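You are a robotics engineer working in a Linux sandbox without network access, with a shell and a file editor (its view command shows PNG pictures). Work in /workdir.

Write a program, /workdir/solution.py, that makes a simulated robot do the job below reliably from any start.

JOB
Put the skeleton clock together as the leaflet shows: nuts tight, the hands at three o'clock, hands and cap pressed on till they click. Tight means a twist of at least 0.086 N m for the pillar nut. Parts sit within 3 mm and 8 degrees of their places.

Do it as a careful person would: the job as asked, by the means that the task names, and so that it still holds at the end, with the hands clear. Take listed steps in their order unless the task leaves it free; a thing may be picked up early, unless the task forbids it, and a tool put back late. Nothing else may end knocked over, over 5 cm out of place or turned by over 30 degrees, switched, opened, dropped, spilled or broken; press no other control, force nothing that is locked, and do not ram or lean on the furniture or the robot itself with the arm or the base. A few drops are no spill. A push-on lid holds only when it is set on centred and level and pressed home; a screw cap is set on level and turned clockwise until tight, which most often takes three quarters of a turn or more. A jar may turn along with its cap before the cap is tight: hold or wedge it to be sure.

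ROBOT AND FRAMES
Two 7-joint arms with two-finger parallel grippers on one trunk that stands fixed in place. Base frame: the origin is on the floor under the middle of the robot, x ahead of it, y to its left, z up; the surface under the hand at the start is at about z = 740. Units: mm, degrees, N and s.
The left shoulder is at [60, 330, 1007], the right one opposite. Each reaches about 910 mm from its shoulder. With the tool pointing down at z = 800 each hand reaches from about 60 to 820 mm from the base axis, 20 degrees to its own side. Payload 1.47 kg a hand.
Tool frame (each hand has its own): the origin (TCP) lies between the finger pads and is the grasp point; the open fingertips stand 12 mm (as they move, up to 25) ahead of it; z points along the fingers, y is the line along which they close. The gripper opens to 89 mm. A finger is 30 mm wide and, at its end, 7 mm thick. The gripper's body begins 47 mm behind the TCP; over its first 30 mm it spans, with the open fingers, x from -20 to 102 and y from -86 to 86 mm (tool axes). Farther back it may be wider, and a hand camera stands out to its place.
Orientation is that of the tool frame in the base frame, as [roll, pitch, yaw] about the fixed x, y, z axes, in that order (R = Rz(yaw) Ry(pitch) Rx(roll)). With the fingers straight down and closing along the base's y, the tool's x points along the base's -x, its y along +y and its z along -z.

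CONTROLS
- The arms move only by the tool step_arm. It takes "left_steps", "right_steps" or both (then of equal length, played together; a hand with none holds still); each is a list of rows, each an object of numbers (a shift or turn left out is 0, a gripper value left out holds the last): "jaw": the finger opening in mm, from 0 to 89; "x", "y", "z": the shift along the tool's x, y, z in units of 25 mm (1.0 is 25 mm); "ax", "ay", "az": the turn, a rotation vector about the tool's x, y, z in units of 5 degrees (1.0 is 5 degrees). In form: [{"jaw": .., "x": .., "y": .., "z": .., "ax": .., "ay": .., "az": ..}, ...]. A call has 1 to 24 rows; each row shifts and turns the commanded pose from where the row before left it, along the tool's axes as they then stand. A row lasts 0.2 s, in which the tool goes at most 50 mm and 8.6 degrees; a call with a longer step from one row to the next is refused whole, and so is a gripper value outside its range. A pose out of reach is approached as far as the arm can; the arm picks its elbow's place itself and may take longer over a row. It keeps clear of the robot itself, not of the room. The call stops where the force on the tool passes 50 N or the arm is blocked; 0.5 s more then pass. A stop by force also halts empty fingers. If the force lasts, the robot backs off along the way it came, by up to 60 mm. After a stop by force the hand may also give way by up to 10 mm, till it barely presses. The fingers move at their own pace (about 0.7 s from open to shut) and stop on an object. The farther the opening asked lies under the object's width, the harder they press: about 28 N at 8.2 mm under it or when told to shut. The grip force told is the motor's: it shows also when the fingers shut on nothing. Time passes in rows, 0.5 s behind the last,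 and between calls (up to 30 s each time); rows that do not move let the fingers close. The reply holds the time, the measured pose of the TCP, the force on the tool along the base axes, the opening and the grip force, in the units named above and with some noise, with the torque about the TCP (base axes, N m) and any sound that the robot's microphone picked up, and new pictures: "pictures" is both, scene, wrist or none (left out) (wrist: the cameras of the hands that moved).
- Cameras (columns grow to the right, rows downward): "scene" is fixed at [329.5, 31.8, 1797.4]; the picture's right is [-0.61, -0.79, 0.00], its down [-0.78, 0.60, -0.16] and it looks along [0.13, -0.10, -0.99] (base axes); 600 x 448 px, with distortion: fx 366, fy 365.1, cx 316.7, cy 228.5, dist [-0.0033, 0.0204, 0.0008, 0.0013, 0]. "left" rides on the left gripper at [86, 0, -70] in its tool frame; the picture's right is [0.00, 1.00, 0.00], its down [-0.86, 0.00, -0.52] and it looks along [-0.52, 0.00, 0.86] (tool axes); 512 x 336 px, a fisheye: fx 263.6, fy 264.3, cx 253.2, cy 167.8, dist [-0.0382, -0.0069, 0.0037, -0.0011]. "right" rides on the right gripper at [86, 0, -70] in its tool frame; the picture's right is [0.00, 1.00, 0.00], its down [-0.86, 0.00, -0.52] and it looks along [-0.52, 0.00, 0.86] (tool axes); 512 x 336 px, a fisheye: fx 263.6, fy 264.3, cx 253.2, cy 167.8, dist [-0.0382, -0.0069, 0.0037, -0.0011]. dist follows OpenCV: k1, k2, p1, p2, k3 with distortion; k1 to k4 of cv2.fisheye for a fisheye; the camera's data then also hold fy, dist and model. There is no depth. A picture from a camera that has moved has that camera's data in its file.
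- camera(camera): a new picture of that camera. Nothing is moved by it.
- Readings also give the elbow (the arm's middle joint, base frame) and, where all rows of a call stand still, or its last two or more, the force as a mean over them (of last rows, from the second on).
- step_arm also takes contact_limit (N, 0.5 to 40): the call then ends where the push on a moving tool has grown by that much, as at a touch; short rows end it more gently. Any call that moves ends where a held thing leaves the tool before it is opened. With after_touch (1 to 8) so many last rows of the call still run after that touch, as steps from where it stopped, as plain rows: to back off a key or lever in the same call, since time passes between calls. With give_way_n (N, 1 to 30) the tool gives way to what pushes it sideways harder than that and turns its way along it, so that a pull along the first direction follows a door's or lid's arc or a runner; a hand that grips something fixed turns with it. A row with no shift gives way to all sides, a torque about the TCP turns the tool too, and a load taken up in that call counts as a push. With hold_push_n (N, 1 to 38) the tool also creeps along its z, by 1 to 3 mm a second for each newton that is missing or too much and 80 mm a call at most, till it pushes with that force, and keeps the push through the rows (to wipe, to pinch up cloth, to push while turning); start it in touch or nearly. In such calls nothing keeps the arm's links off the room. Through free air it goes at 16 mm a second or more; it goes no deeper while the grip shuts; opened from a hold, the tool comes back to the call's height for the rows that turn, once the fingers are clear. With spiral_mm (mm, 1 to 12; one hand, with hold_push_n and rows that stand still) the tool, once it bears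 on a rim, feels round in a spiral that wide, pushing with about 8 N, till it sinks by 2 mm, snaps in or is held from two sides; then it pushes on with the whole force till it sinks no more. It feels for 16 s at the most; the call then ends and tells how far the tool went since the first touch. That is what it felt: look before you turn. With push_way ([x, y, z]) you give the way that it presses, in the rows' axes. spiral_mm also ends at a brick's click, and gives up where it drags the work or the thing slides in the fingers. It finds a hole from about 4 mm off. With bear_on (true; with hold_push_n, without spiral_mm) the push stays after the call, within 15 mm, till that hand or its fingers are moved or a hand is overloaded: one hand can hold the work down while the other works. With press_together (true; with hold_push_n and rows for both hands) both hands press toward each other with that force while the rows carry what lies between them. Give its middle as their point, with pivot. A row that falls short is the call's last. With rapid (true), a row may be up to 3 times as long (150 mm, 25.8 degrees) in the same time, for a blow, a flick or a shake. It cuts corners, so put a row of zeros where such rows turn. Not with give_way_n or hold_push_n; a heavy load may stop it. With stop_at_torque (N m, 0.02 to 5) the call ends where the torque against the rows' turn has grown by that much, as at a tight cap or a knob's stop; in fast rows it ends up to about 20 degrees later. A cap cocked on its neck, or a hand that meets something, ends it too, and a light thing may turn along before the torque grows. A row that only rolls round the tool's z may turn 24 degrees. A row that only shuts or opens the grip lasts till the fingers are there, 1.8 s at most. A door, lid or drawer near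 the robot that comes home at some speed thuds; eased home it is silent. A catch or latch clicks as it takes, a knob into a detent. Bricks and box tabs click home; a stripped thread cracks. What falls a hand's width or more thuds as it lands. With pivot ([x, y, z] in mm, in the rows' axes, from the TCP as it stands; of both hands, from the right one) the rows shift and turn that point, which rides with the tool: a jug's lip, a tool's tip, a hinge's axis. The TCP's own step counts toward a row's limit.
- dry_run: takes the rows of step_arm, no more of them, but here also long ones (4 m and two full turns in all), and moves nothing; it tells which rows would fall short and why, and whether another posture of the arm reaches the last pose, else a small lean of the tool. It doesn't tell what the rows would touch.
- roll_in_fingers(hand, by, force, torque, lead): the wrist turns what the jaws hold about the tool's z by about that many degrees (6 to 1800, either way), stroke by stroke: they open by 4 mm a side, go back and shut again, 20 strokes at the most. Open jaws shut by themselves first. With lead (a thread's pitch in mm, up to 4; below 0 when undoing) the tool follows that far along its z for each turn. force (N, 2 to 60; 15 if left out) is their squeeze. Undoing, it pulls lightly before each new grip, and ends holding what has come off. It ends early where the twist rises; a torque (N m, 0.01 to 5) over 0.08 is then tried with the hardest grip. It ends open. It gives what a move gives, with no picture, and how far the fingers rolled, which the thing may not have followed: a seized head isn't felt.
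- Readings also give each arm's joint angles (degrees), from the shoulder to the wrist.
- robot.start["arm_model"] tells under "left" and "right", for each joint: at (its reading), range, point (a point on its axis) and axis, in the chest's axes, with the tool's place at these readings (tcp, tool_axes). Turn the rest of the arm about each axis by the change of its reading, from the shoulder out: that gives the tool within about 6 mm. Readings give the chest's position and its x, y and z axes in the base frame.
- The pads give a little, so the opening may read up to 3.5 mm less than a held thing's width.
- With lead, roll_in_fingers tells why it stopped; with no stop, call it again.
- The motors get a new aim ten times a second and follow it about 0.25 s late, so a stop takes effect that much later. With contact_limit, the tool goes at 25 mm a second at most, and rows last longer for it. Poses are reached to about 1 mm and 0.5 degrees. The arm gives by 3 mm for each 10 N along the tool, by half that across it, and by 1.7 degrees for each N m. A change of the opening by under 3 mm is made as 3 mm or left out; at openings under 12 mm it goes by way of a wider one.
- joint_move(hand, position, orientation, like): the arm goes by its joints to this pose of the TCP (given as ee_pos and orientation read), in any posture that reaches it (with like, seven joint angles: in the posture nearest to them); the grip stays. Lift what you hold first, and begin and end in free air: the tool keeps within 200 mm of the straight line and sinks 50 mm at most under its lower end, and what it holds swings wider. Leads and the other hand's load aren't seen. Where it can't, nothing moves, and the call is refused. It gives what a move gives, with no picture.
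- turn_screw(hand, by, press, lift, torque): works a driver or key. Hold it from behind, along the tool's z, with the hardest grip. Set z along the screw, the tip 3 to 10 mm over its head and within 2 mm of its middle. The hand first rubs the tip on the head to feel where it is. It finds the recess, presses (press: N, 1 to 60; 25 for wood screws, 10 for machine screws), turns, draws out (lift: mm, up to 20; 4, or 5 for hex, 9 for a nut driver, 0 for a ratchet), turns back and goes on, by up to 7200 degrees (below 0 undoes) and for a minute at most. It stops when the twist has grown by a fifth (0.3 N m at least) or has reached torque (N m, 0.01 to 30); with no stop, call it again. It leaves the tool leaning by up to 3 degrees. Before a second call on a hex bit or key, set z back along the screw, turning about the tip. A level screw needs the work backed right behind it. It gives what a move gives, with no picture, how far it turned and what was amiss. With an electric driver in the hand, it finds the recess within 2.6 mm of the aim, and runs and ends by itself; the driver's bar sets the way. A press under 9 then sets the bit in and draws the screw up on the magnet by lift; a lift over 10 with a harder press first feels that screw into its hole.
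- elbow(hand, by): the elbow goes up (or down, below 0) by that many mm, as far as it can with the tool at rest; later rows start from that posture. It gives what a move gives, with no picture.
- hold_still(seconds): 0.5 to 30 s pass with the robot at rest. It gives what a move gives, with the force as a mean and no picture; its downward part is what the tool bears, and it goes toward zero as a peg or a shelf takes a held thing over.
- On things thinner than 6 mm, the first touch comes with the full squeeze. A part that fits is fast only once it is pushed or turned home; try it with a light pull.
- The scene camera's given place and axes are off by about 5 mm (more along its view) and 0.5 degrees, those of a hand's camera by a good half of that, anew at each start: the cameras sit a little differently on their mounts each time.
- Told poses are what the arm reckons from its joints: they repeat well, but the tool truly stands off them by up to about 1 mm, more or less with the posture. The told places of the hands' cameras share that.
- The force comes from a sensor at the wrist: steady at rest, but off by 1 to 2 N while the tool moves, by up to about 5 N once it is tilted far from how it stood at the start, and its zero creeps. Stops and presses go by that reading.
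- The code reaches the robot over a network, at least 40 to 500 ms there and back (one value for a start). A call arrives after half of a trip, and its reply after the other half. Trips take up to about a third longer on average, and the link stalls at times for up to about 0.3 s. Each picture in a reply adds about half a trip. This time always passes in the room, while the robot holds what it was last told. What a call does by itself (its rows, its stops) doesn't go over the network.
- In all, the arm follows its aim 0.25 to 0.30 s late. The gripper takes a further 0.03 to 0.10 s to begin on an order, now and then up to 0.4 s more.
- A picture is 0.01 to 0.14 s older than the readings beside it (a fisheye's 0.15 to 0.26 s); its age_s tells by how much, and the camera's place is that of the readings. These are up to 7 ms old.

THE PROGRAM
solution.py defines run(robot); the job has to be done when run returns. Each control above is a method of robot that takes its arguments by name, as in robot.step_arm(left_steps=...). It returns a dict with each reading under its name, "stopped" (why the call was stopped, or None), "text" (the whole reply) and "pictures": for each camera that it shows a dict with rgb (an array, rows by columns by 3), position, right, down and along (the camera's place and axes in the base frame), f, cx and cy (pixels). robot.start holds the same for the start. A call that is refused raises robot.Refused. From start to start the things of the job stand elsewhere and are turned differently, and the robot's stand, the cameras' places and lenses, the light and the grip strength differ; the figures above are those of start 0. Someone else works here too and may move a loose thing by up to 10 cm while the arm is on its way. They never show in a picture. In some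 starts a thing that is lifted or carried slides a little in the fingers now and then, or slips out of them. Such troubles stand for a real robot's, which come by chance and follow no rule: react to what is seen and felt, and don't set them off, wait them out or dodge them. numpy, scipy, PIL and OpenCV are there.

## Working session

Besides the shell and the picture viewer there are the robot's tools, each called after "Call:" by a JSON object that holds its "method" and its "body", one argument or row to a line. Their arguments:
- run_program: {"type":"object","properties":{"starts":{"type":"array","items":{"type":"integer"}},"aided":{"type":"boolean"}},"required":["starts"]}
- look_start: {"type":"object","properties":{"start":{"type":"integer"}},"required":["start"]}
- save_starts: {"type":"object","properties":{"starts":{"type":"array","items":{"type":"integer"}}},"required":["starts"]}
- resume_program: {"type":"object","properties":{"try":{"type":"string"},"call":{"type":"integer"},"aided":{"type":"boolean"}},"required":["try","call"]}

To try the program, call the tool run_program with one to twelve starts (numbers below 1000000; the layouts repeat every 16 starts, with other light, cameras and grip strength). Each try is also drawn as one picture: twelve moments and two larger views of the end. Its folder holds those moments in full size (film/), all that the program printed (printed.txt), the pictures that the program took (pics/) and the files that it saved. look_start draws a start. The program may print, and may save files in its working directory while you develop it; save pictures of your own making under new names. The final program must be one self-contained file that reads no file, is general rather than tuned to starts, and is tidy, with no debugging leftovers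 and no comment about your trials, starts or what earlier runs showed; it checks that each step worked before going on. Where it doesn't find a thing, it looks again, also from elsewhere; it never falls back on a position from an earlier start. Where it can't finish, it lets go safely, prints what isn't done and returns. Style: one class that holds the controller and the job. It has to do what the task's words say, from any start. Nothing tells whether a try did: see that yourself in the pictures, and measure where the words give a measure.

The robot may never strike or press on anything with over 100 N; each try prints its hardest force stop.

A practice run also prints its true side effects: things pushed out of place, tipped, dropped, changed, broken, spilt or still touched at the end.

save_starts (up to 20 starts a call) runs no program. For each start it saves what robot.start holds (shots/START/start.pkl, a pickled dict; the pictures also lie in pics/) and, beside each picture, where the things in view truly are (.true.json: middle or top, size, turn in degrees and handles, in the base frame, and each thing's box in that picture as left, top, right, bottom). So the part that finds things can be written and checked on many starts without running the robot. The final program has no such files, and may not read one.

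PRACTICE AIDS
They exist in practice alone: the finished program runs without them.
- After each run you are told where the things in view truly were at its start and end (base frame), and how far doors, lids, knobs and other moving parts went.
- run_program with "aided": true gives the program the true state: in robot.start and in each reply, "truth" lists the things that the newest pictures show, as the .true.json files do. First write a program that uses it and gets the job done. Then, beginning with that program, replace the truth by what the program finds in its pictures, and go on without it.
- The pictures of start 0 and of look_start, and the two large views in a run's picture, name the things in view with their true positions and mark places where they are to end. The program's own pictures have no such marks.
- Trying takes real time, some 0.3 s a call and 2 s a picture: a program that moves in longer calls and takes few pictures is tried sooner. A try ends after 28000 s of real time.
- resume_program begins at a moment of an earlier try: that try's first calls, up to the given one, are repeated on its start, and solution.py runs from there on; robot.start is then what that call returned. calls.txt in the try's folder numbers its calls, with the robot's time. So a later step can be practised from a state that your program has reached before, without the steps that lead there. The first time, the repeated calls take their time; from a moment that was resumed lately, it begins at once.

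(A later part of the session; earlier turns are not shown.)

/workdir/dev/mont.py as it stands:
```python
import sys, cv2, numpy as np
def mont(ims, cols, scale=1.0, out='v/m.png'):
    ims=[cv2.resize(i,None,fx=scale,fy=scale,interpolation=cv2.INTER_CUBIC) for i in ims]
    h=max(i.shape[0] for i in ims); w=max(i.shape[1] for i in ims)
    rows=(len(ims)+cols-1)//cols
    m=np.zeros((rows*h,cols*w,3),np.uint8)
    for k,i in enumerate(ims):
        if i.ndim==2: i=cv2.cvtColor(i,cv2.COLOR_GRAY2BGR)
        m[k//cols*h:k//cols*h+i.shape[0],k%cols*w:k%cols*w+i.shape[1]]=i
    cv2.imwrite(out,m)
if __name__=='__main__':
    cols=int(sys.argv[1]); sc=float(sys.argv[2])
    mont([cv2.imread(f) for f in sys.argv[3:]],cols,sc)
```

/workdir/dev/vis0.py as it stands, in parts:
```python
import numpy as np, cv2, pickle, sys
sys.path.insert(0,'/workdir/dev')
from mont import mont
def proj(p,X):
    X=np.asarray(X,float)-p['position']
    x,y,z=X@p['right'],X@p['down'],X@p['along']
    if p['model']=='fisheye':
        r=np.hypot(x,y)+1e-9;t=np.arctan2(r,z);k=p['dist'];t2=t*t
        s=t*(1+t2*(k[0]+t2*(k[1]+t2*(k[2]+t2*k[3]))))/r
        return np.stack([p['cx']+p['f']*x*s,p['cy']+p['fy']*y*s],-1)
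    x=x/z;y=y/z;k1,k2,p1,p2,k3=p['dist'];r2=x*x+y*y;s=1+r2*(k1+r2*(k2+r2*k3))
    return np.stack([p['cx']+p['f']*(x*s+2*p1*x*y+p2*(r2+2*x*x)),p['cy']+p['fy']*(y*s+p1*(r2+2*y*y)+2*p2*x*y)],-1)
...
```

View /workdir/v/m.png

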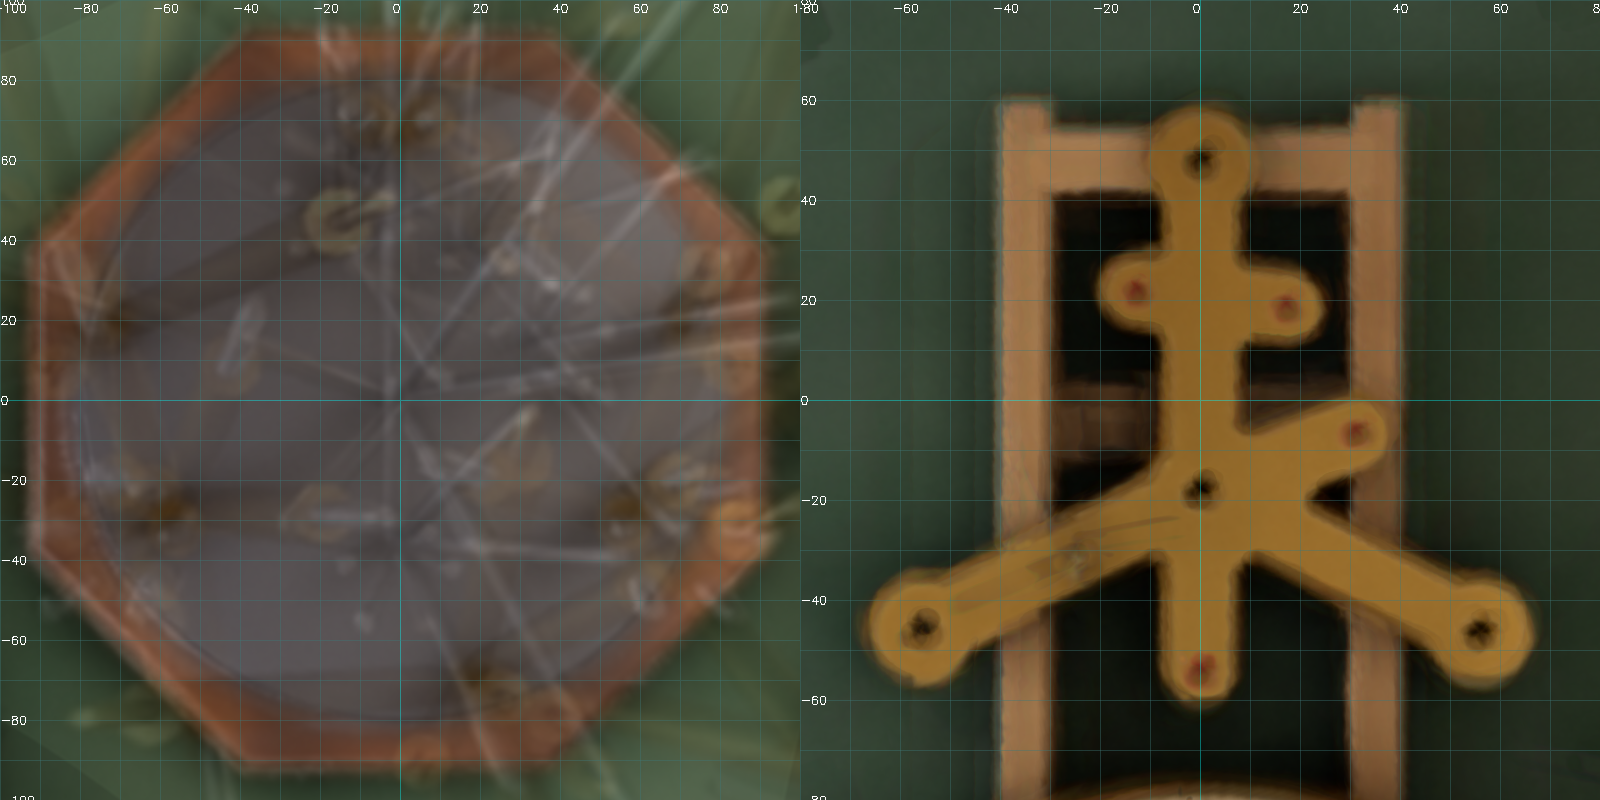

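```bash
cd /workdir; mkdir -p src; cat > src/a_geom.py <<'EOF'
import math
from types import SimpleNamespace as Record

import cv2
import numpy as np
from scipy.spatial.transform import Rotation

X, Y, Z = np.eye(3)


# ---------------------------------------------------------------- frames (4 x 4, mm)

def frame(at=(0, 0, 0), axes=np.eye(3)):
    pose = np.eye(4)
    pose[:3, :3], pose[:3, 3] = axes, at
    return pose


def shift(x=0., y=0., z=0.):
    return frame((x, y, z))


def turn(axis, degrees):
    return frame(axes=cv2.Rodrigues(np.asarray(axis, float) * math.radians(degrees))[0])


def inverse(pose):
    return frame(-pose[:3, 3] @ pose[:3, :3], pose[:3, :3].T)


def carry(pose, points):
    return np.asarray(points, float) @ pose[:3, :3].T + pose[:3, 3]


def rotvec(axes):
    return Rotation.from_matrix(axes).as_rotvec()


def nudged(pose, twist):
    """The pose shifted, and turned about its own origin, along the outer axes."""
    return frame(pose[:3, 3] + twist[:3], cv2.Rodrigues(np.array(twist[3:], float))[0] @ pose[:3, :3])


def gap(one, other):
    """Distance in mm and angle in degrees between two poses."""
    cosine = (np.trace(one[:3, :3].T @ other[:3, :3]) - 1) / 2
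    return np.linalg.norm(one[:3, 3] - other[:3, 3]), math.degrees(math.acos(np.clip(cosine, -1, 1)))


def unit(vector):
    return vector / (np.linalg.norm(vector, axis=-1, keepdims=True) + 1e-12)


def heading(vector):
    return math.degrees(math.atan2(vector[1], vector[0]))


def tilt_of(pose):
    return math.degrees(math.acos(np.clip(pose[2, 2], -1, 1)))


def wrap(degrees):
    return (degrees + 180) % 360 - 180


def polar(radius, degrees):
    return radius * math.cos(math.radians(degrees)), radius * math.sin(math.radians(degrees))
EOF
cat > dev/meas.py <<'EOF'
"""dev-only parametric model fitter"""
import sys,pickle; sys.path.insert(0,'/workdir/src'); sys.path.insert(0,'/workdir/dev')
from a_geom import *
from mont import mont
np.set_printoptions(precision=2,suppress=True,linewidth=160)
def mkview(p):
    T=frame(p['position'],Rotation.from_matrix(np.c_[p['right'],p['down'],p['along']]).as_matrix())
    return Record(told=T,T=T,p=p,img=cv2.GaussianBlur(p['rgb'].astype(np.float32),(0,0),.6),tool=frame(p['tcp'],p['R']),jaw=p['jaw'],d=np.zeros(6))
def project(v,P):
    p=v.p;x,y,z=((P-v.T[:3,3])@v.T[:3,:3]).T
    r=np.hypot(x,y)+1e-9;t=np.arctan2(r,z);k=p['dist'];t2=t*t
    s=t*(1+t2*(k[0]+t2*(k[1]+t2*(k[2]+t2*k[3]))))/r
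    return np.stack([p['cx']+p['f']*x*s,p['cy']+p['fy']*y*s],-1)
# prim: dict(k='round',x,y,r,z0,z1,ri,edges='tbs'), 'hole' (x,y,r,z,v), 'bar' (x0,y0,x1,y1,r0,r1,z0,z1), 'poly'(pts,z,z0)
def samples(prims,eye):
    P=[];T=[];V=[]
    def add(p,t,m,v):
        e=eye-p;P.append(p);T.append(t);V.append(((e*m).sum(1)>0)|(v*e[:,2]>0))
    def circ(x,y,r,z,v,sg,n):
        a=np.arange(n)*2*np.pi/n;m=np.c_[np.cos(a),np.sin(a),0*a]
        add(m*r+[x,y,z],np.cross(Z,m),m*sg,v)
    for q in prims:
        if q[0]=='round':
            _,x,y,r,z0,z1,ri,ed,n=q
            if 't' in ed: circ(x,y,r,z1,1,1,n)
            if 'b' in ed: circ(x,y,r,z0,-1,1,n)
            if ri: circ(x,y,ri,z1,1,-1,n)
            if 's' in ed:
                d=eye[:2]-[x,y];a=math.atan2(d[1],d[0]);b=math.acos(min(1,r/np.linalg.norm(d)))
                for s in(-1,1):
                    zz=z0+(z1-z0)*(np.arange(12)+.5)/12
                    p=np.c_[0*zz+x+r*math.cos(a+s*b),0*zz+y+r*math.sin(a+s*b),zz]
                    P.append(p);T.append(np.tile(Z,(12,1)));V.append(np.full(12,np.linalg.norm(d)>.15*abs(eye[2]-z1)))
        elif q[0]=='ball':
            _,x,y,r,z=q;c=np.array([x,y,z]);d=unit(eye-c);u=unit(np.cross(d,Z));w=np.cross(u,d)
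            a=np.linspace(.3,np.pi-.3,8)[:,None];P.append(c+r*(np.cos(a)*u+np.sin(a)*w));T.append(-np.sin(a)*u+np.cos(a)*w);V.append(np.ones(8,bool))
        elif q[0]=='hole':
            _,x,y,r,z,n=q;circ(x,y,r,z,1,-1,n)
        elif q[0]=='bar':
            _,x0,y0,x1,y1,r0,r1,z0,z1,n=q;a=np.array([x0,y0,0]);b=np.array([x1,y1,0]);t=unit(b-a);f=((np.arange(n)+.5)/n)[:,None]
            for s in(-1,1):
                m=np.cross(Z,t)*s
                for z,v in((z1,1),(z0,-1)):
                    add(a+(b-a)*f+m*(r0+(r1-r0)*f)+Z*z,np.tile(t,(n,1)),np.tile(m,(n,1)),v)
        elif q[0]=='line':
            _,a,b,m,v,n=q;a=np.array(a,float);b=np.array(b,float);f=((np.arange(n)+.5)/n)[:,None]
            add(a+(b-a)*f,np.tile(unit(b-a),(n,1)),np.tile(m,(n,1)),v)
    return np.vstack(P),np.vstack(T),np.concatenate(V)
def hidden(prims,P,eye):
    D=eye-P;H=np.zeros(len(P),bool);e=.25
    for q in prims:
        if q[0]=='round':
            _,x,y,r,z0,z1,ri,ed,n=q
            t0=(z0+e-P[:,2])/D[:,2];t1=(z1-e-P[:,2])/D[:,2];lo=np.maximum(np.minimum(t0,t1),0);hi=np.minimum(np.maximum(t0,t1),1)
            o=P[:,:2]-[x,y];d=D[:,:2];tc=np.clip(-(o*d).sum(1)/(d*d).sum(1),lo,hi);f=lambda t:np.linalg.norm(o+d*t[:,None],axis=1)
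            H|=(hi>lo)&(f(tc)<r-e)&(np.maximum(f(lo),f(hi))>ri+e)
            H|=(np.linalg.norm(o,axis=1)<r-e)&(np.linalg.norm(o,axis=1)>ri+e)&(P[:,2]>z0-.1)&(P[:,2]<z1+.1)&(r<14)&(np.linalg.norm(o,axis=1)>3.6)&(z1-z0<7)
        elif q[0]=='bar':
            _,x0,y0,x1,y1,r0,r1,z0,z1,n=q;a=np.array([x0,y0]);b=np.array([x1,y1])-a
            for z in (z1,(z0+z1)/2):
                t=(z-P[:,2])/D[:,2];o=P[:,:2]+D[:,:2]*t[:,None]-a;f=np.clip(o@b/(b@b),0,1);dd=np.linalg.norm(o-f[:,None]*b,axis=1)
                H|=(t>-1e-4)&(dd<r0+(r1-r0)*f-e)&((t>1e-4)|(dd>3.8)|(r0<4))
    return H
def fingermask(v):
    m=np.zeros(v.img.shape[:2],np.uint8);w=v.jaw/2
    for s in(-1,1):
        for (z0,z1,t,xx) in((-25,14,13,17),(-70,-22,45,20)):
            g=np.array([[x,s*y,z] for x in(-xx,xx) for y in(w-2 if z1>0 else w-25,w+t) for z in np.linspace(z0,z1,5)])
            cv2.fillConvexPoly(m,cv2.convexHull(project(v,carry(v.tool,g)).astype(np.int32)),1)
    yy,xx=np.mgrid[:336,:512];m[np.hypot(xx-253,yy-168)>250]=1;m[:4]=1;m[-4:]=1
    return m
def measure(v,P,T,sig):
    u=project(v,P);t=unit(project(v,P+T*.2)-u);n=np.c_[-t[:,1],t[:,0]]
    s=np.arange(-int(6*sig+1),int(6*sig+1)+1)*.5
    pr=0
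    for k in(-1,0,1):
        g=(u[:,None]+n[:,None]*s[:,None]+k*1.2*t[:,None]).astype(np.float32)
        pr=pr+cv2.remap(v.img,g[...,0],g[...,1],cv2.INTER_LINEAR)/3
    G=np.linalg.norm(pr[:,2:]-pr[:,:-2],axis=2);s=s[1:-1]
    G=G/(np.linalg.norm(pr[:,1:-1],axis=2)*.3+30)
    pk=np.zeros_like(G);pk[:,1:-1]=(G[:,1:-1]>=G[:,2:])&(G[:,1:-1]>G[:,:-2])
    sc=pk*G*np.exp(-s**2/2/sig**2);j=np.clip(sc.argmax(1),1,len(s)-2);i=np.arange(len(u))
    off=s[j]+.5*np.clip(.5*(G[i,j-1]-G[i,j+1])/np.minimum(G[i,j-1]-2*G[i,j]+G[i,j+1],-1e-6),-.5,.5)
    g=G[i,j];w=g*g/(g*g+.15**2)*(sc.max(1)>0)/(1+(off/sig*1.3)**2)**2
    J=np.stack([((project(v,P+a*.1)-u)*n).sum(1)/.1 for a in np.eye(3)],1)
    return u,n,off,w,J
def solve(groups,build,par,free,sigs,mountfree=True,vsig=.4,verbose=True):
    """groups: list of Record(views,pose,mount(Record(d)),dof)"""
    names=list(free);mounts=list({id(g.mount):g.mount for g in groups}.values())
    views=[v for g in groups for v in g.views];par0=dict(par)
    for v in views:
        if not hasattr(v,'mask'): v.mask=fingermask(v)
    n0=len(names);n1=n0+6*len(groups);n2=n1+6*len(mounts);N=n2+6*len(views)
    def upd():
        for g in groups:
            for v in g.views: v.T=nudged(v.told@nudged(np.eye(4),g.mount.d),v.d)
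    for sig in sigs:
        upd();A=np.zeros((N,N));b=np.zeros(N);prims=build(par);alt=[build({**par,k:par[k]+.01}) for k in names];k=0;rs=[]
        for gi,g in enumerate(groups):
            mi=[m is g.mount for m in mounts].index(True)
            for v in g.views:
                eye=carry(inverse(g.pose),v.T[:3,3]);P,T,V=samples(prims,eye);V&=~hidden(prims,P,eye)
                W=carry(g.pose,P);u=project(v,W).round().astype(int);V&=v.mask[np.clip(u[:,1],0,335),np.clip(u[:,0],0,511)]==0
                if V.sum()<5: k+=1;continue
                W=W[V];u,n,off,w,J=measure(v,W,T[V]@g.pose[:3,:3].T,sig);v.dbg=(u,n,off,w)
                Jp=np.array([(((samples(a,eye)[0]-P)[V]/.01@g.pose[:3,:3].T)*J).sum(1) for a in alt]).reshape(n0,len(W)).T
                Jc=-np.c_[J,np.cross(W-v.T[:3,3],J)];Rc=v.T[:3,:3]
                M=np.c_[Jp,J,np.cross(W-g.pose[:3,3],J),Jc[:,:3]@Rc,Jc[:,3:]@Rc,Jc]
                ix=np.r_[0:n0,n0+6*gi+np.arange(6),n1+6*mi+np.arange(6),n2+6*k+np.arange(6)];k+=1
                A[np.ix_(ix,ix)]+=M.T@(M*w[:,None]);b[ix]+=M.T@(off*w);rs.append(np.c_[off,w])
        pri=np.r_[[free[k] for k in names],np.concatenate([g.dof for g in groups]),np.tile(np.r_[[3]*3,[.008]*3] if mountfree else [1e-5]*6,len(mounts)),np.tile(np.r_[[vsig]*3,[vsig*.002]*3],len(views))]
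        cur=np.r_[[par[k]-par0[k] for k in names],np.zeros(n1-n0),np.concatenate([m.d*mountfree for m in mounts]),np.concatenate([v.d for v in views])]
        A+=np.diag(1/pri**2);d=np.linalg.solve(A,b-cur/pri**2)
        for i,k in enumerate(names): par[k]+=d[i]
        for i,g in enumerate(groups): g.pose=nudged(g.pose,d[n0+6*i:n0+6*i+6])
        for i,m in enumerate(mounts): m.d=m.d+d[n1+6*i:n1+6*i+6]
        for i,v in enumerate(views): v.d=v.d+d[n2+6*i:n2+6*i+6]
    upd();rs=np.vstack(rs)
    if verbose:
        print('rms',np.sqrt((rs[:,0]**2*rs[:,1]).sum()/rs[:,1].sum()).round(2),'w',rs[:,1].mean().round(2),{k:round(float(par[k]),2) for k in names})
        for g in groups: print('  pose',g.pose[:3,3],round(heading(g.pose[:,0]),2),round(tilt_of(g.pose),2),'mount',g.mount.d[:3],np.degrees(g.mount.d[3:]),'view sd',np.std([v.d[:3] for v in g.views],0))
def draw(v,half=None,c=None,sc=3):
    im=cv2.resize(v.p['rgb'][...,::-1],None,fx=sc,fy=sc,interpolation=cv2.INTER_CUBIC);u,n,off,w=v.dbg
    for a,ww in zip((u+.5)*sc-.5,w): cv2.circle(im,tuple(a.round().astype(int)),1 if sc>3 else 0,(0,255,0) if ww>.3 else (0,0,255),-1)
    lo=np.maximum((u.min(0)-6)*sc,0).astype(int);hi=((u.max(0)+6)*sc).astype(int)
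    return im[lo[1]:hi[1],lo[0]:hi[0]][::-1,::-1].copy()
FLAT=np.r_[50,50,1e-4,1e-6,1e-6,1]
FREE=np.r_[50,50,50,1,1,1]
EOF
cat > dev/m_clock.py <<'EOF'
from meas import *
S2=pickle.load(open('runs/005_start2/shots.pkl','rb'));S3=pickle.load(open('runs/005_start3/shots.pkl','rb'))
par=dict(oct=92.4,oz=13,ozb=1,dr=82,dz=16,pr=2.4,ph=42,ch=112,bx=0,by=-35.5,cx=31,cy=11.5,ex=17.2,ey=36.5,ax=-12.5,ay=39.8,p1y=66,p2x=56,p2y=-27.5,p3x=-56,p3y=-27.5,lr=5.5,lh=56,sr=2.4,sh=68,
  q1x=70,q1y=18.7,q2x=18.7,q2y=-70,q3x=-70,q3y=18.7,qr=5.5,qh=82,tr=2.2,th=88,cr=2.4)
def build(p):
    g=Record(**p);L=[('round',0,0,g.dr,g.dz-3,g.dz,0,'t',120)]
    for k in range(8):
        m=np.r_[polar(1,45*k),0];t=np.cross(Z,m)*g.oct*.38
        L.append(('line',m*g.oct+t+Z*g.oz,m*g.oct-t+Z*g.oz,m,1,12))
    L+=[('round',0,0,g.cr,g.dz,g.ch,0,'s',12),('ball',0,0,g.cr,g.ch)]
    for x,y in((g.bx,g.by),(g.cx,g.cy),(g.ex,g.ey),(g.ax,g.ay)): L+=[('round',x,y,g.pr,g.dz,g.ph,0,'s',12),('ball',x,y,g.pr,g.ph)]
    for x,y in((0,g.p1y),(g.p2x,g.p2y),(g.p3x,g.p3y)): L+=[('round',x,y,g.lr,g.dz,g.lh,0,'stb',20),('round',x,y,g.sr,g.lh,g.sh,0,'s',12),('ball',x,y,g.sr,g.sh)]
    for x,y in((g.q1x,g.q1y),(g.q2x,g.q2y),(g.q3x,g.q3y)): L+=[('round',x,y,g.qr,g.dz,g.qh,0,'stb',20),('round',x,y,g.tr,g.qh,g.th,0,'s',12),('ball',x,y,g.tr,g.th)]
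    return L
def grp(S,h,c,yaw): return Record(views=[mkview(p) for p in S if p['tag']=='clock back' and p['hand']==h],pose=frame(c)@turn(Z,yaw),mount=Record(d=np.zeros(6)),dof=FLAT)
G=[grp(S2,'left',(595,101,740),-92),grp(S2,'right',(595,101,740),-92),grp(S3,'right',(618,48,740),-92)]
if __name__=='__main__':
    solve(G,build,par,dict(oz=5,dz=5,dr=2,lh=5,qh=5,ch=5,ph=5,sh=5,th=5),[6,6,5,4,4,3,3],vsig=.05)
    solve(G,build,par,{k:3 for k in par},[3,2,2,2,1.5,1.5,1.2,1,1,1],vsig=.3)
    pickle.dump((par,[g.mount for g in G]),open('dev/clock.pkl','wb'))
    mont([draw(v) for v in (G[0].views[1],G[0].views[4],G[2].views[1],G[2].views[2])],2)
EOF
time PYTHONPATH=dev python3 dev/m_clock.py
```

```text
Traceback (most recent call last):
  File "/workdir/dev/m_clock.py", line 1, in <module>
    from meas import *
  File "/workdir/dev/meas.py", line 3, in <module>
    from a_geom import *
  File "/workdir/src/a_geom.py", line 4, in <module>
    import cv2
ModuleNotFoundError: No module named 'cv2'

real	0m0.046s
user	0m0.043s
sys	0m0.000s
```

View /workdir/v/m.png

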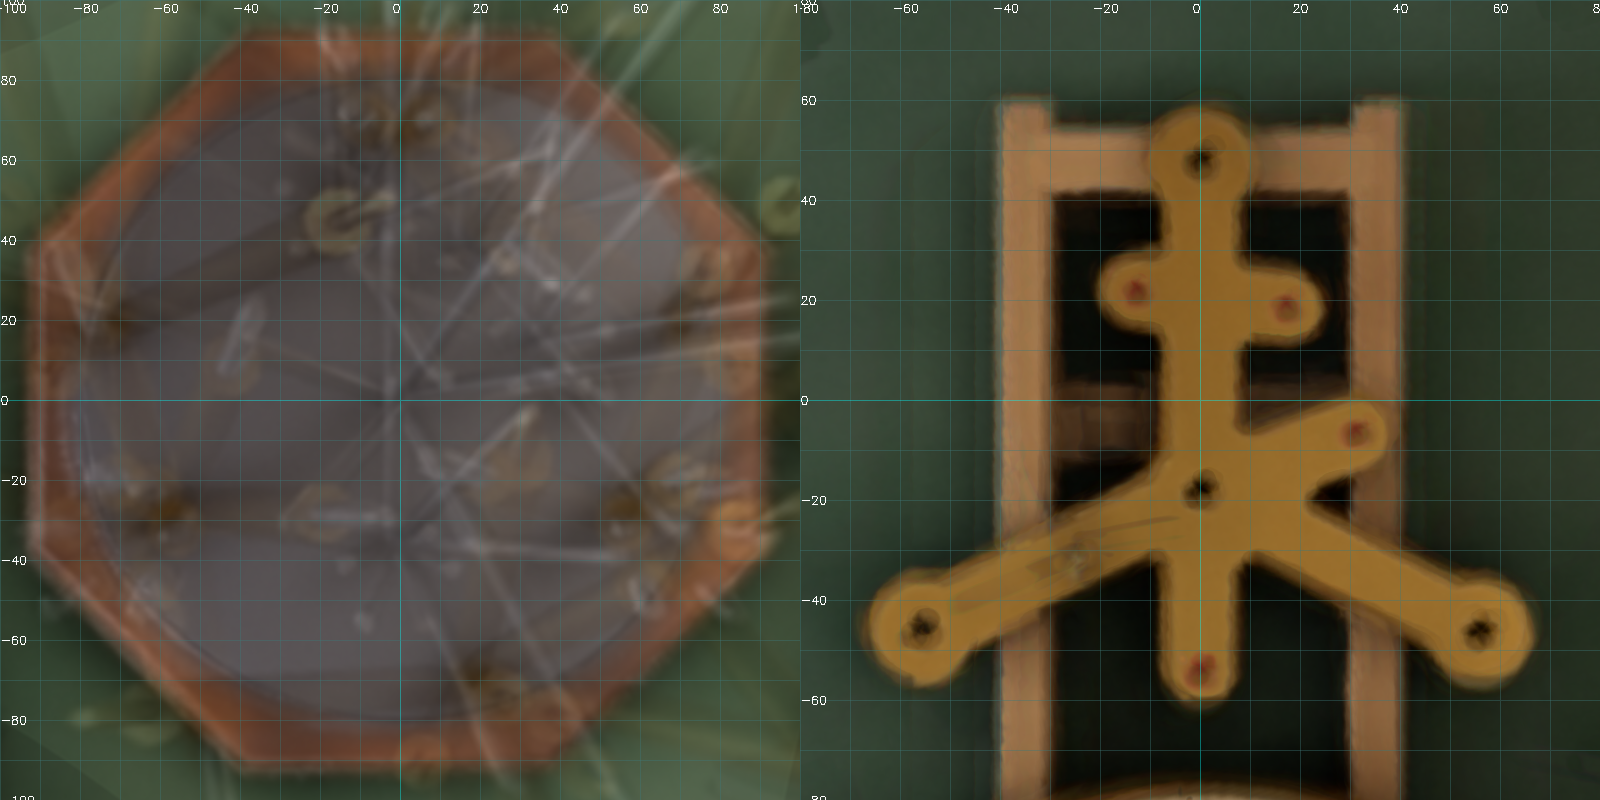

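```bash
cd /workdir; time python3 dev/m_clock.py
```

```text
rms 0.87 w 0.58 {'oz': 14.96, 'dz': 19.7, 'dr': 81.91, 'lh': 60.7, 'qh': 80.03, 'ch': 112.79, 'ph': 40.31, 'sh': 71.3, 'th': 85.84}
  pose [594.61 101.35 740.  ] -91.93 0.0 mount [-0.27 -1.63  0.1 ] [-0.   -0.19 -0.12] view sd [0.06 0.1  0.03]
  pose [594.41 101.03 740.  ] -91.68 0.0 mount [-0.93  0.2   5.93] [-0.12  0.09 -0.07] view sd [0.03 0.05 0.03]
  pose [617.69  47.74 740.  ] -91.83 0.0 mount [ 0.43 -1.2   0.08] [-0.03  0.37  0.4 ] view sd [0.05 0.05 0.02]
rms 0.37 w 0.45 {'oct': 92.39, 'oz': 15.93, 'ozb': 1.0, 'dr': 82.35, 'dz': 19.19, 'pr': 1.96, 'ph': 41.52, 'ch': 113.55, 'bx': -0.18, 'by': -36.58, 'cx': 30.91, 'cy': 11.33, 'ex': 16.43, 'ey': 37.13, 'ax': -12.06, 'ay': 40.46, 'p1y': 66.55, 'p2x': 56.77, 'p2y': -27.91, 'p3x': -56.14, 'p3y': -28.31, 'lr': 5.5, 'lh': 60.06, 'sr': 2.79, 'sh': 70.68, 'q1x': 70.32, 'q1y': 19.08, 'q2x': 19.31, 'q2y': -69.86, 'q3x': -69.95, 'q3y': 18.68, 'qr': 4.96, 'qh': 80.01, 'tr': 1.9, 'th': 86.78, 'cr': 2.3}
  pose [594.69 101.44 740.  ] -92.04 0.0 mount [-0.44 -1.77 -1.08] [-0.03 -0.14 -0.21] view sd [0.16 0.26 0.12]
  pose [594.39 101.26 740.  ] -91.96 0.0 mount [-0.72  0.21  4.93] [-0.12  0.02 -0.03] view sd [0.09 0.14 0.11]
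  pose [617.71  47.91 740.  ] -92.07 0.0 mount [ 0.74 -1.31 -0.86] [-0.06  0.3   0.48] view sd [0.13 0.07 0.15]
real	0m32.901s
user	0m57.776s
sys	0m0.284s
```

View /workdir/v/m.png

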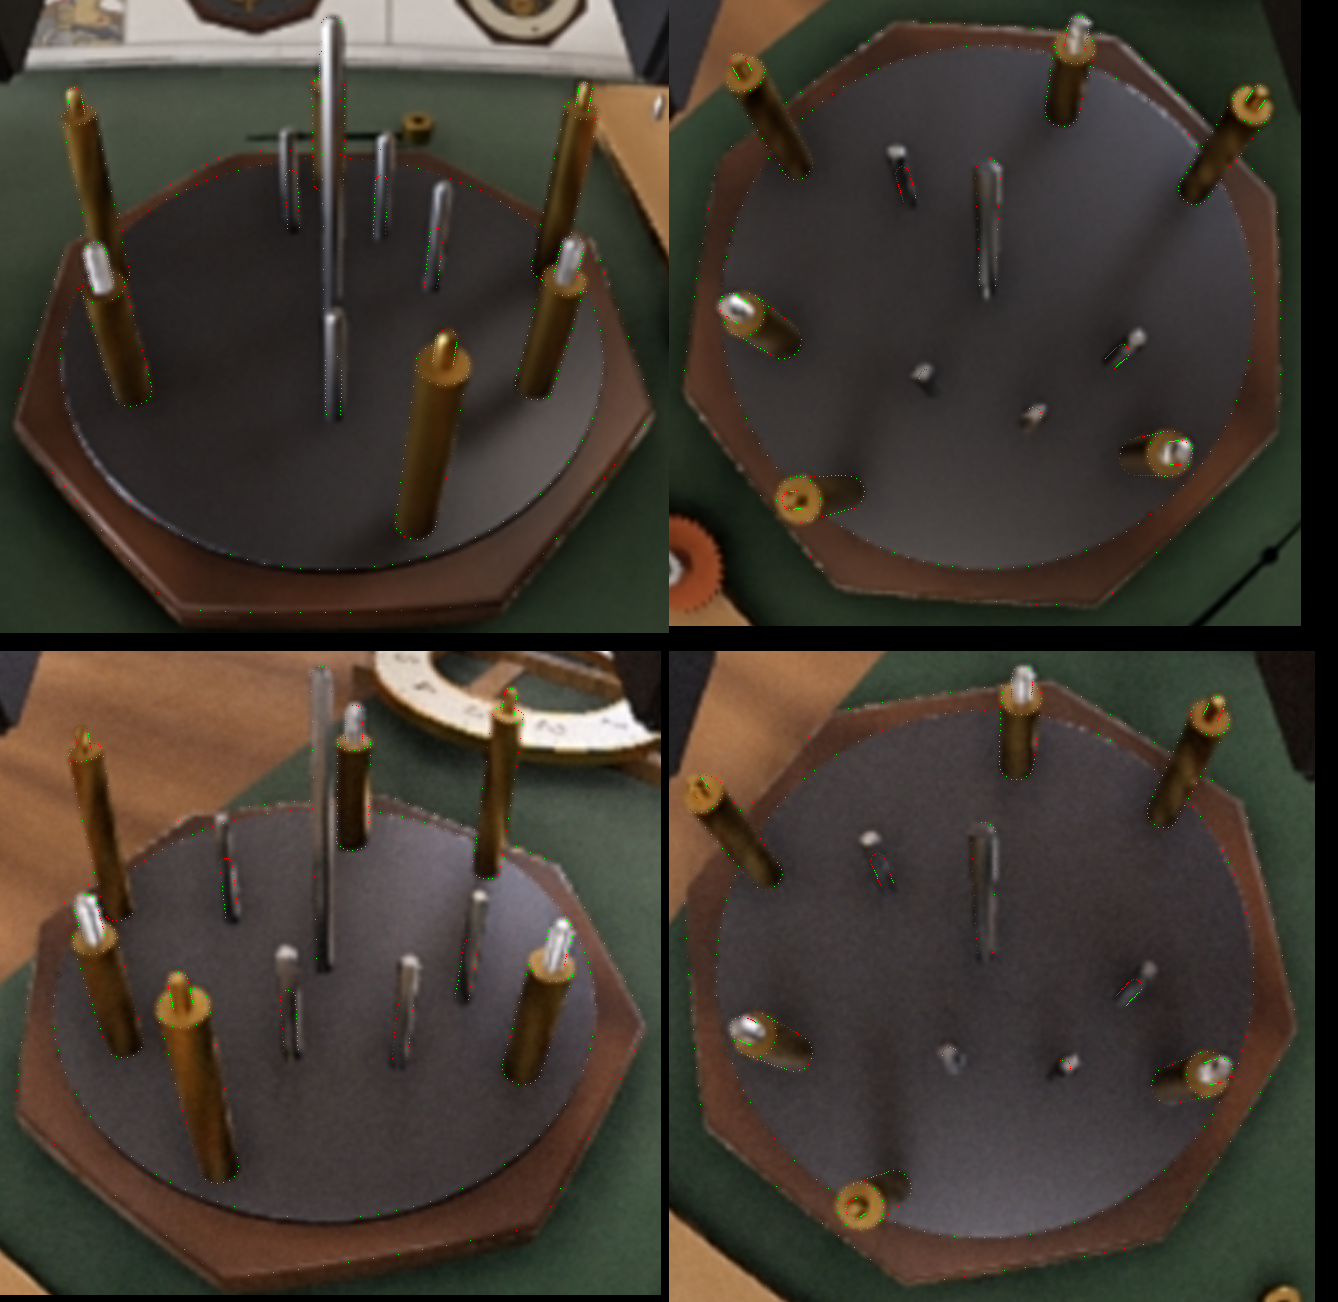

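```bash
cd /workdir; export OMP_NUM_THREADS=1 OPENBLAS_NUM_THREADS=1; sed -i 's/ph=42/ph=53/; s/oz=13/oz=15/; s/dz=16/dz=19/; s/lh=56/lh=60/; s/qh=82/qh=80/; s/sh=68/sh=70.5/; s/th=88/th=86.5/' dev/m_clock.py; python3 dev/m_clock.py | tail -4
cat > dev/m_parts.py <<'EOF'
from meas import *
S2=pickle.load(open('runs/005_start2/shots.pkl','rb'));S3=pickle.load(open('runs/005_start3/shots.pkl','rb'))
_,M=pickle.load(open('dev/clock.pkl','rb'))
def grp(S,n,c,yaw=0,dof=FLAT):
    vs=[mkview(p) for p in S if p['tag']==n];m=M[2] if S is S3 else M[0] if vs[0].p['hand']=='left' else M[1]
    return Record(views=vs,pose=frame(c)@turn(Z,yaw),mount=m,dof=dof)
def wheel(p):
    g=Record(**p);L=[('round',0,0,g.tr,g.z1,g.h,0,'st',30),('hole',0,0,g.br,g.h,16),('round',0,0,g.R,g.z0,g.z1,p.get('ri',0),'tb',80)]
    if g.z0>4: L+=[('round',0,0,g.tr,0,g.z0,0,'sb',30)]
    return L
def barrel(p):
    g=Record(**p);return [('round',0,0,g.tr,g.dz,g.h,0,'stb',30),('hole',0,0,g.br,g.h,16),('round',0,0,g.R,g.z0,g.z1,0,'tb',80),('round',0,0,g.dr,g.z1,g.dz,0,'tbs',80)]
def nut(p):
    g=Record(**p);return [('round',0,0,g.R,g.z0,g.h,0,'stb',40),('hole',0,0,g.br,g.h,16)]
def anchor(p):
    g=Record(**p);return [('round',0,0,g.tr,g.z1,g.h,0,'st',30),('hole',0,0,g.br,g.h,16),('round',0,0,g.tr,0,g.z0,0,'sb',30),('round',0,0,g.cr,g.z0,g.z1,0,'tb',30),
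       ('bar',0,0,g.x1,g.y1,g.w,g.w,g.z0,g.z1,12),('round',g.x1,g.y1,g.w,g.z0,g.z1,0,'tb',12),('bar',0,0,g.x2,g.y2,g.w,g.w,g.z0,g.z1,12),('round',g.x2,g.y2,g.w,g.z0,g.z1,0,'tb',12)]
def hand(p):
    g=Record(**p);return [('round',0,0,g.R,g.zb,g.h,0,'stb',30),('hole',0,0,g.br,g.h,16),('bar',0,0,g.sx,0,g.w0,g.w1,g.z0,g.z1,20),('round',g.sx,0,g.sr,g.z0,g.z1,0,'tb',20),('bar',g.sx,0,g.L,0,g.w1,g.w2,g.z0,g.z1,10)]
def cap(p):
    g=Record(**p);return [('round',0,0,g.R,g.z0,g.z1,0,'stb',30),('round',0,0,g.R2,g.z1,g.z2,0,'t',30)]
def plate(p):
    g=Record(**p);L=[('round',g.px,g.py,g.pr,g.h,g.ph,0,'s',8),('ball',g.px,g.py,g.pr,g.ph),('round',0,0,g.c0,0,g.h,0,'tb',30),('hole',0,0,g.hc,g.h,16)]
    for x,y in((0,g.y1),(g.x2,g.y2),(-g.x2,g.y2)): L+=[('bar',0,0,x,y,g.w,g.w,0,g.h,30),('round',x,y,g.er,0,g.h,0,'tb',30),('hole',x,y,g.hs,g.h,16)]
    for x0,y0,x,y in((0,0,0,g.by),(0,0,g.cx,g.cy),(0,g.ey,g.ex,g.ey),(0,g.ay,g.ax,g.ay)): L+=[('bar',x0,y0,x,y,g.w2,g.w2,0,g.h,14),('round',x,y,g.jr,0,g.h,0,'tb',24),('hole',x,y,g.jw,g.h,12)]
    return L
def dial(p):
    g=Record(**p);L=[('round',0,0,g.R,g.z0,g.h,g.ri,'tb',200),('hole',0,0,g.er,g.h,200)]
    for a in(15,-75,165): L+=[('hole',*polar(g.hr,a),g.hs,g.h,16)]
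    return L
W=dict(tr=6,h=39,br=2.7)
J={'great wheel':(S2,(588,-294,740),0,wheel,dict(W,R=23.7,z0=15,z1=17,ri=19.5)),'copper wheel':(S2,(672,-225,740),0,wheel,dict(W,R=19.8,z0=20,z1=22,ri=15.5)),
'escape wheel':(S2,(411,91,740),0,wheel,dict(W,R=15.3,z0=26,z1=28,ri=11)),'hour wheel':(S2,(353,1,740),0,wheel,dict(W,h=25,R=18.7,z0=3.9,z1=6,ri=14.5)),
'small wheel':(S3,(591,-219,748),0,wheel,dict(W,h=14,R=15.3,z0=.5,z1=2.5)),'spring barrel':(S3,(419,19,740),0,barrel,dict(W,R=26,z0=.5,z1=2.5,dr=21,dz=14)),
'pillar nut':(S3,(678,-231,748),0,nut,dict(R=9.8,z0=0,h=11,br=2.7)),'centre cap':(S3,(493,-211,740),0,cap,dict(R=6.8,z0=0,z1=8,R2=5,z2=12)),
'blued anchor':(S2,(365+4*.26,-93+4*.97,740),-105,anchor,dict(W,z0=26,z1=28,cr=7,w=2.5,x1=12,y1=-14,x2=12,y2=14)),
'hour hand':(S3,(553+21*.454,-92+21*.891,748),-117,hand,dict(R=6.5,zb=0,h=9,br=2.5,sx=34,sr=5,w0=2,w1=1,w2=.5,L=48,z0=0.5,z1=1.5)),
'front plate':(S2,(644,306,752),-89,plate,dict(h=5,px=-25,py=-13,pr=2,ph=15,c0=11,hc=3,y1=66.3,x2=56.4,y2=-28,w=8,er=10.5,hs=3,by=-36.4,cx=31,cy=11.3,ex=16.5,ey=37,ax=-12,ay=40.4,w2=7,jr=7.2,jw=2.5)),
'enamel dial':(S2,(501,303,752),-89,dial,dict(R=85,z0=0,h=8,ri=55,er=83,hr=72.5,hs=2.4))}
ims=[]
for n in sys.argv[1:] or J:
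    S,c,yaw,b,par=J[n];g=grp(S,n,c,yaw);print(n)
    solve([g],b,par,{},[4,3,3,2],mountfree=False,vsig=.05,verbose=False)
    solve([g],b,par,{k:2 for k in par},[3,2.5,2,2,1.5,1.5,1.2,1,1,1],mountfree=False,vsig=.2)
    for v in g.views[1:3]:
        im=draw(v,sc=5 if n[:3] not in('fro','ena') else 2);s=330/max(im.shape);ims.append(cv2.resize(im,None,fx=s,fy=s,interpolation=cv2.INTER_AREA))
mont(ims,6)
EOF
python3 dev/m_parts.py | sed 's/mount.*view sd//'
```

```text
rms 0.37 w 0.46 {'oct': 92.46, 'oz': 15.9, 'ozb': 1.0, 'dr': 82.42, 'dz': 19.13, 'pr': 2.09, 'ph': 57.76, 'ch': 113.55, 'bx': 0.03, 'by': -36.37, 'cx': 31.4, 'cy': 12.23, 'ex': 16.95, 'ey': 37.52, 'ax': -13.27, 'ay': 40.44, 'p1y': 66.58, 'p2x': 56.82, 'p2y': -27.95, 'p3x': -56.18, 'p3y': -28.34, 'lr': 5.5, 'lh': 60.04, 'sr': 2.79, 'sh': 70.67, 'q1x': 70.39, 'q1y': 19.08, 'q2x': 19.32, 'q2y': -69.94, 'q3x': -70.0, 'q3y': 18.69, 'qr': 4.96, 'qh': 80.0, 'tr': 1.91, 'th': 86.77, 'cr': 2.31}
  pose [594.7  101.44 740.  ] -92.02 0.0 mount [-0.38 -1.82 -1.2 ] [-0.04 -0.16 -0.22] view sd [0.15 0.26 0.12]
  pose [594.41 101.26 740.  ] -91.93 0.0 mount [-0.74  0.25  4.77] [-0.11  0.03 -0.06] view sd [0.09 0.15 0.12]
  pose [617.71  47.9  740.  ] -92.03 0.0 mount [ 0.64 -1.31 -1.01] [-0.05  0.33  0.44] view sd [0.14 0.06 0.16]
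great wheel
rms 0.32 w 0.5 {'tr': 5.98, 'h': 38.95, 'br': 2.43, 'R': 23.99, 'z0': 17.83, 'z1': 17.93, 'ri': 20.57}
  pose [ 587.18 -293.58  740.  ] -10.17 0.0  [0.07 0.07 0.06]
copper wheel
rms 0.37 w 0.45 {'tr': 6.04, 'h': 38.87, 'br': 2.4, 'R': 20.13, 'z0': 21.72, 'z1': 23.0, 'ri': 16.5}
  pose [ 671.75 -225.12  740.  ] 35.29 0.0  [0.08 0.08 0.09]
escape wheel
rms 0.37 w 0.45 {'tr': 5.99, 'h': 39.04, 'br': 2.36, 'R': 15.59, 'z0': 28.0, 'z1': 28.16, 'ri': 11.85}
  pose [410.84  91.15 740.  ] 63.43 0.0  [0.18 0.13 0.09]
hour wheel
rms 0.34 w 0.52 {'tr': 6.16, 'h': 24.83, 'br': 2.44, 'R': 19.09, 'z0': 5.71, 'z1': 5.95, 'ri': 15.26}
  pose [352.44   0.81 740.  ] 116.51 0.0  [0.08 0.11 0.09]
small wheel
rms 0.37 w 0.5 {'tr': 6.09, 'h': 12.98, 'br': 2.3, 'R': 15.69, 'z0': 0.82, 'z1': 0.99}
  pose [ 591.   -218.68  748.  ] -86.15 0.0  [0.12 0.08 0.09]
spring barrel
rms 0.39 w 0.4 {'tr': 6.16, 'h': 38.35, 'br': 2.41, 'R': 26.59, 'z0': 0.13, 'z1': 3.02, 'dr': 21.27, 'dz': 12.97}
  pose [418.56  19.7  740.  ] 50.62 0.0  [0.17 0.14 0.08]
pillar nut
rms 0.28 w 0.59 {'R': 10.07, 'z0': 0.22, 'h': 10.88, 'br': 2.15}
  pose [ 677.98 -230.88  748.  ] 13.1 0.0  [0.12 0.12 0.11]
centre cap
rms 0.39 w 0.42 {'R': 6.43, 'z0': -0.07, 'z1': 7.2, 'R2': 5.66, 'z2': 11.57}
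  pose [ 492.91 -210.61  740.  ] -0.29 0.0  [0.05 0.07 0.05]
blued anchor
rms 0.31 w 0.58 {'tr': 6.17, 'h': 38.91, 'br': 2.47, 'z0': 26.19, 'z1': 28.38, 'cr': 7.48, 'w': 2.33, 'x1': 11.53, 'y1': -14.2, 'x2': 11.17, 'y2': 13.8}
  pose [367.11 -89.39 740.  ] -108.71 0.0  [0.1  0.1  0.12]
hour hand
rms 0.31 w 0.63 {'R': 6.89, 'zb': 0.39, 'h': 8.31, 'br': 2.25, 'sx': 34.23, 'sr': 5.18, 'w0': 1.92, 'w1': 0.77, 'w2': 0.72, 'L': 48.0, 'z0': 0.03, 'z1': 0.27}
  pose [562.24 -73.3  748.  ] -116.87 0.0  [0.16 0.34 0.08]
front plate
rms 0.29 w 0.57 {'h': 3.86, 'px': -24.18, 'py': -12.37, 'pr': 1.32, 'ph': 16.42, 'c0': 11.32, 'hc': 2.21, 'y1': 66.63, 'x2': 56.57, 'y2': -28.3, 'w': 7.64, 'er': 10.95, 'hs': 2.32, 'by': -36.38, 'cx': 31.33, 'cy': 12.06, 'ex': 17.29, 'ey': 37.61, 'ax': -13.08, 'ay': 40.34, 'w2': 7.67, 'jr': 7.53, 'jw': 2.0}
  pose [644.27 305.5  752.  ] -88.94 0.0  [0.13 0.33 0.09]
enamel dial
rms 0.29 w 0.63 {'R': 85.98, 'z0': 0.46, 'h': 8.49, 'ri': 54.57, 'er': 83.67, 'hr': 72.55, 'hs': 1.71}
  pose [500.54 302.86 752.  ] -88.97 0.0  [0.1  0.18 0.14]
```

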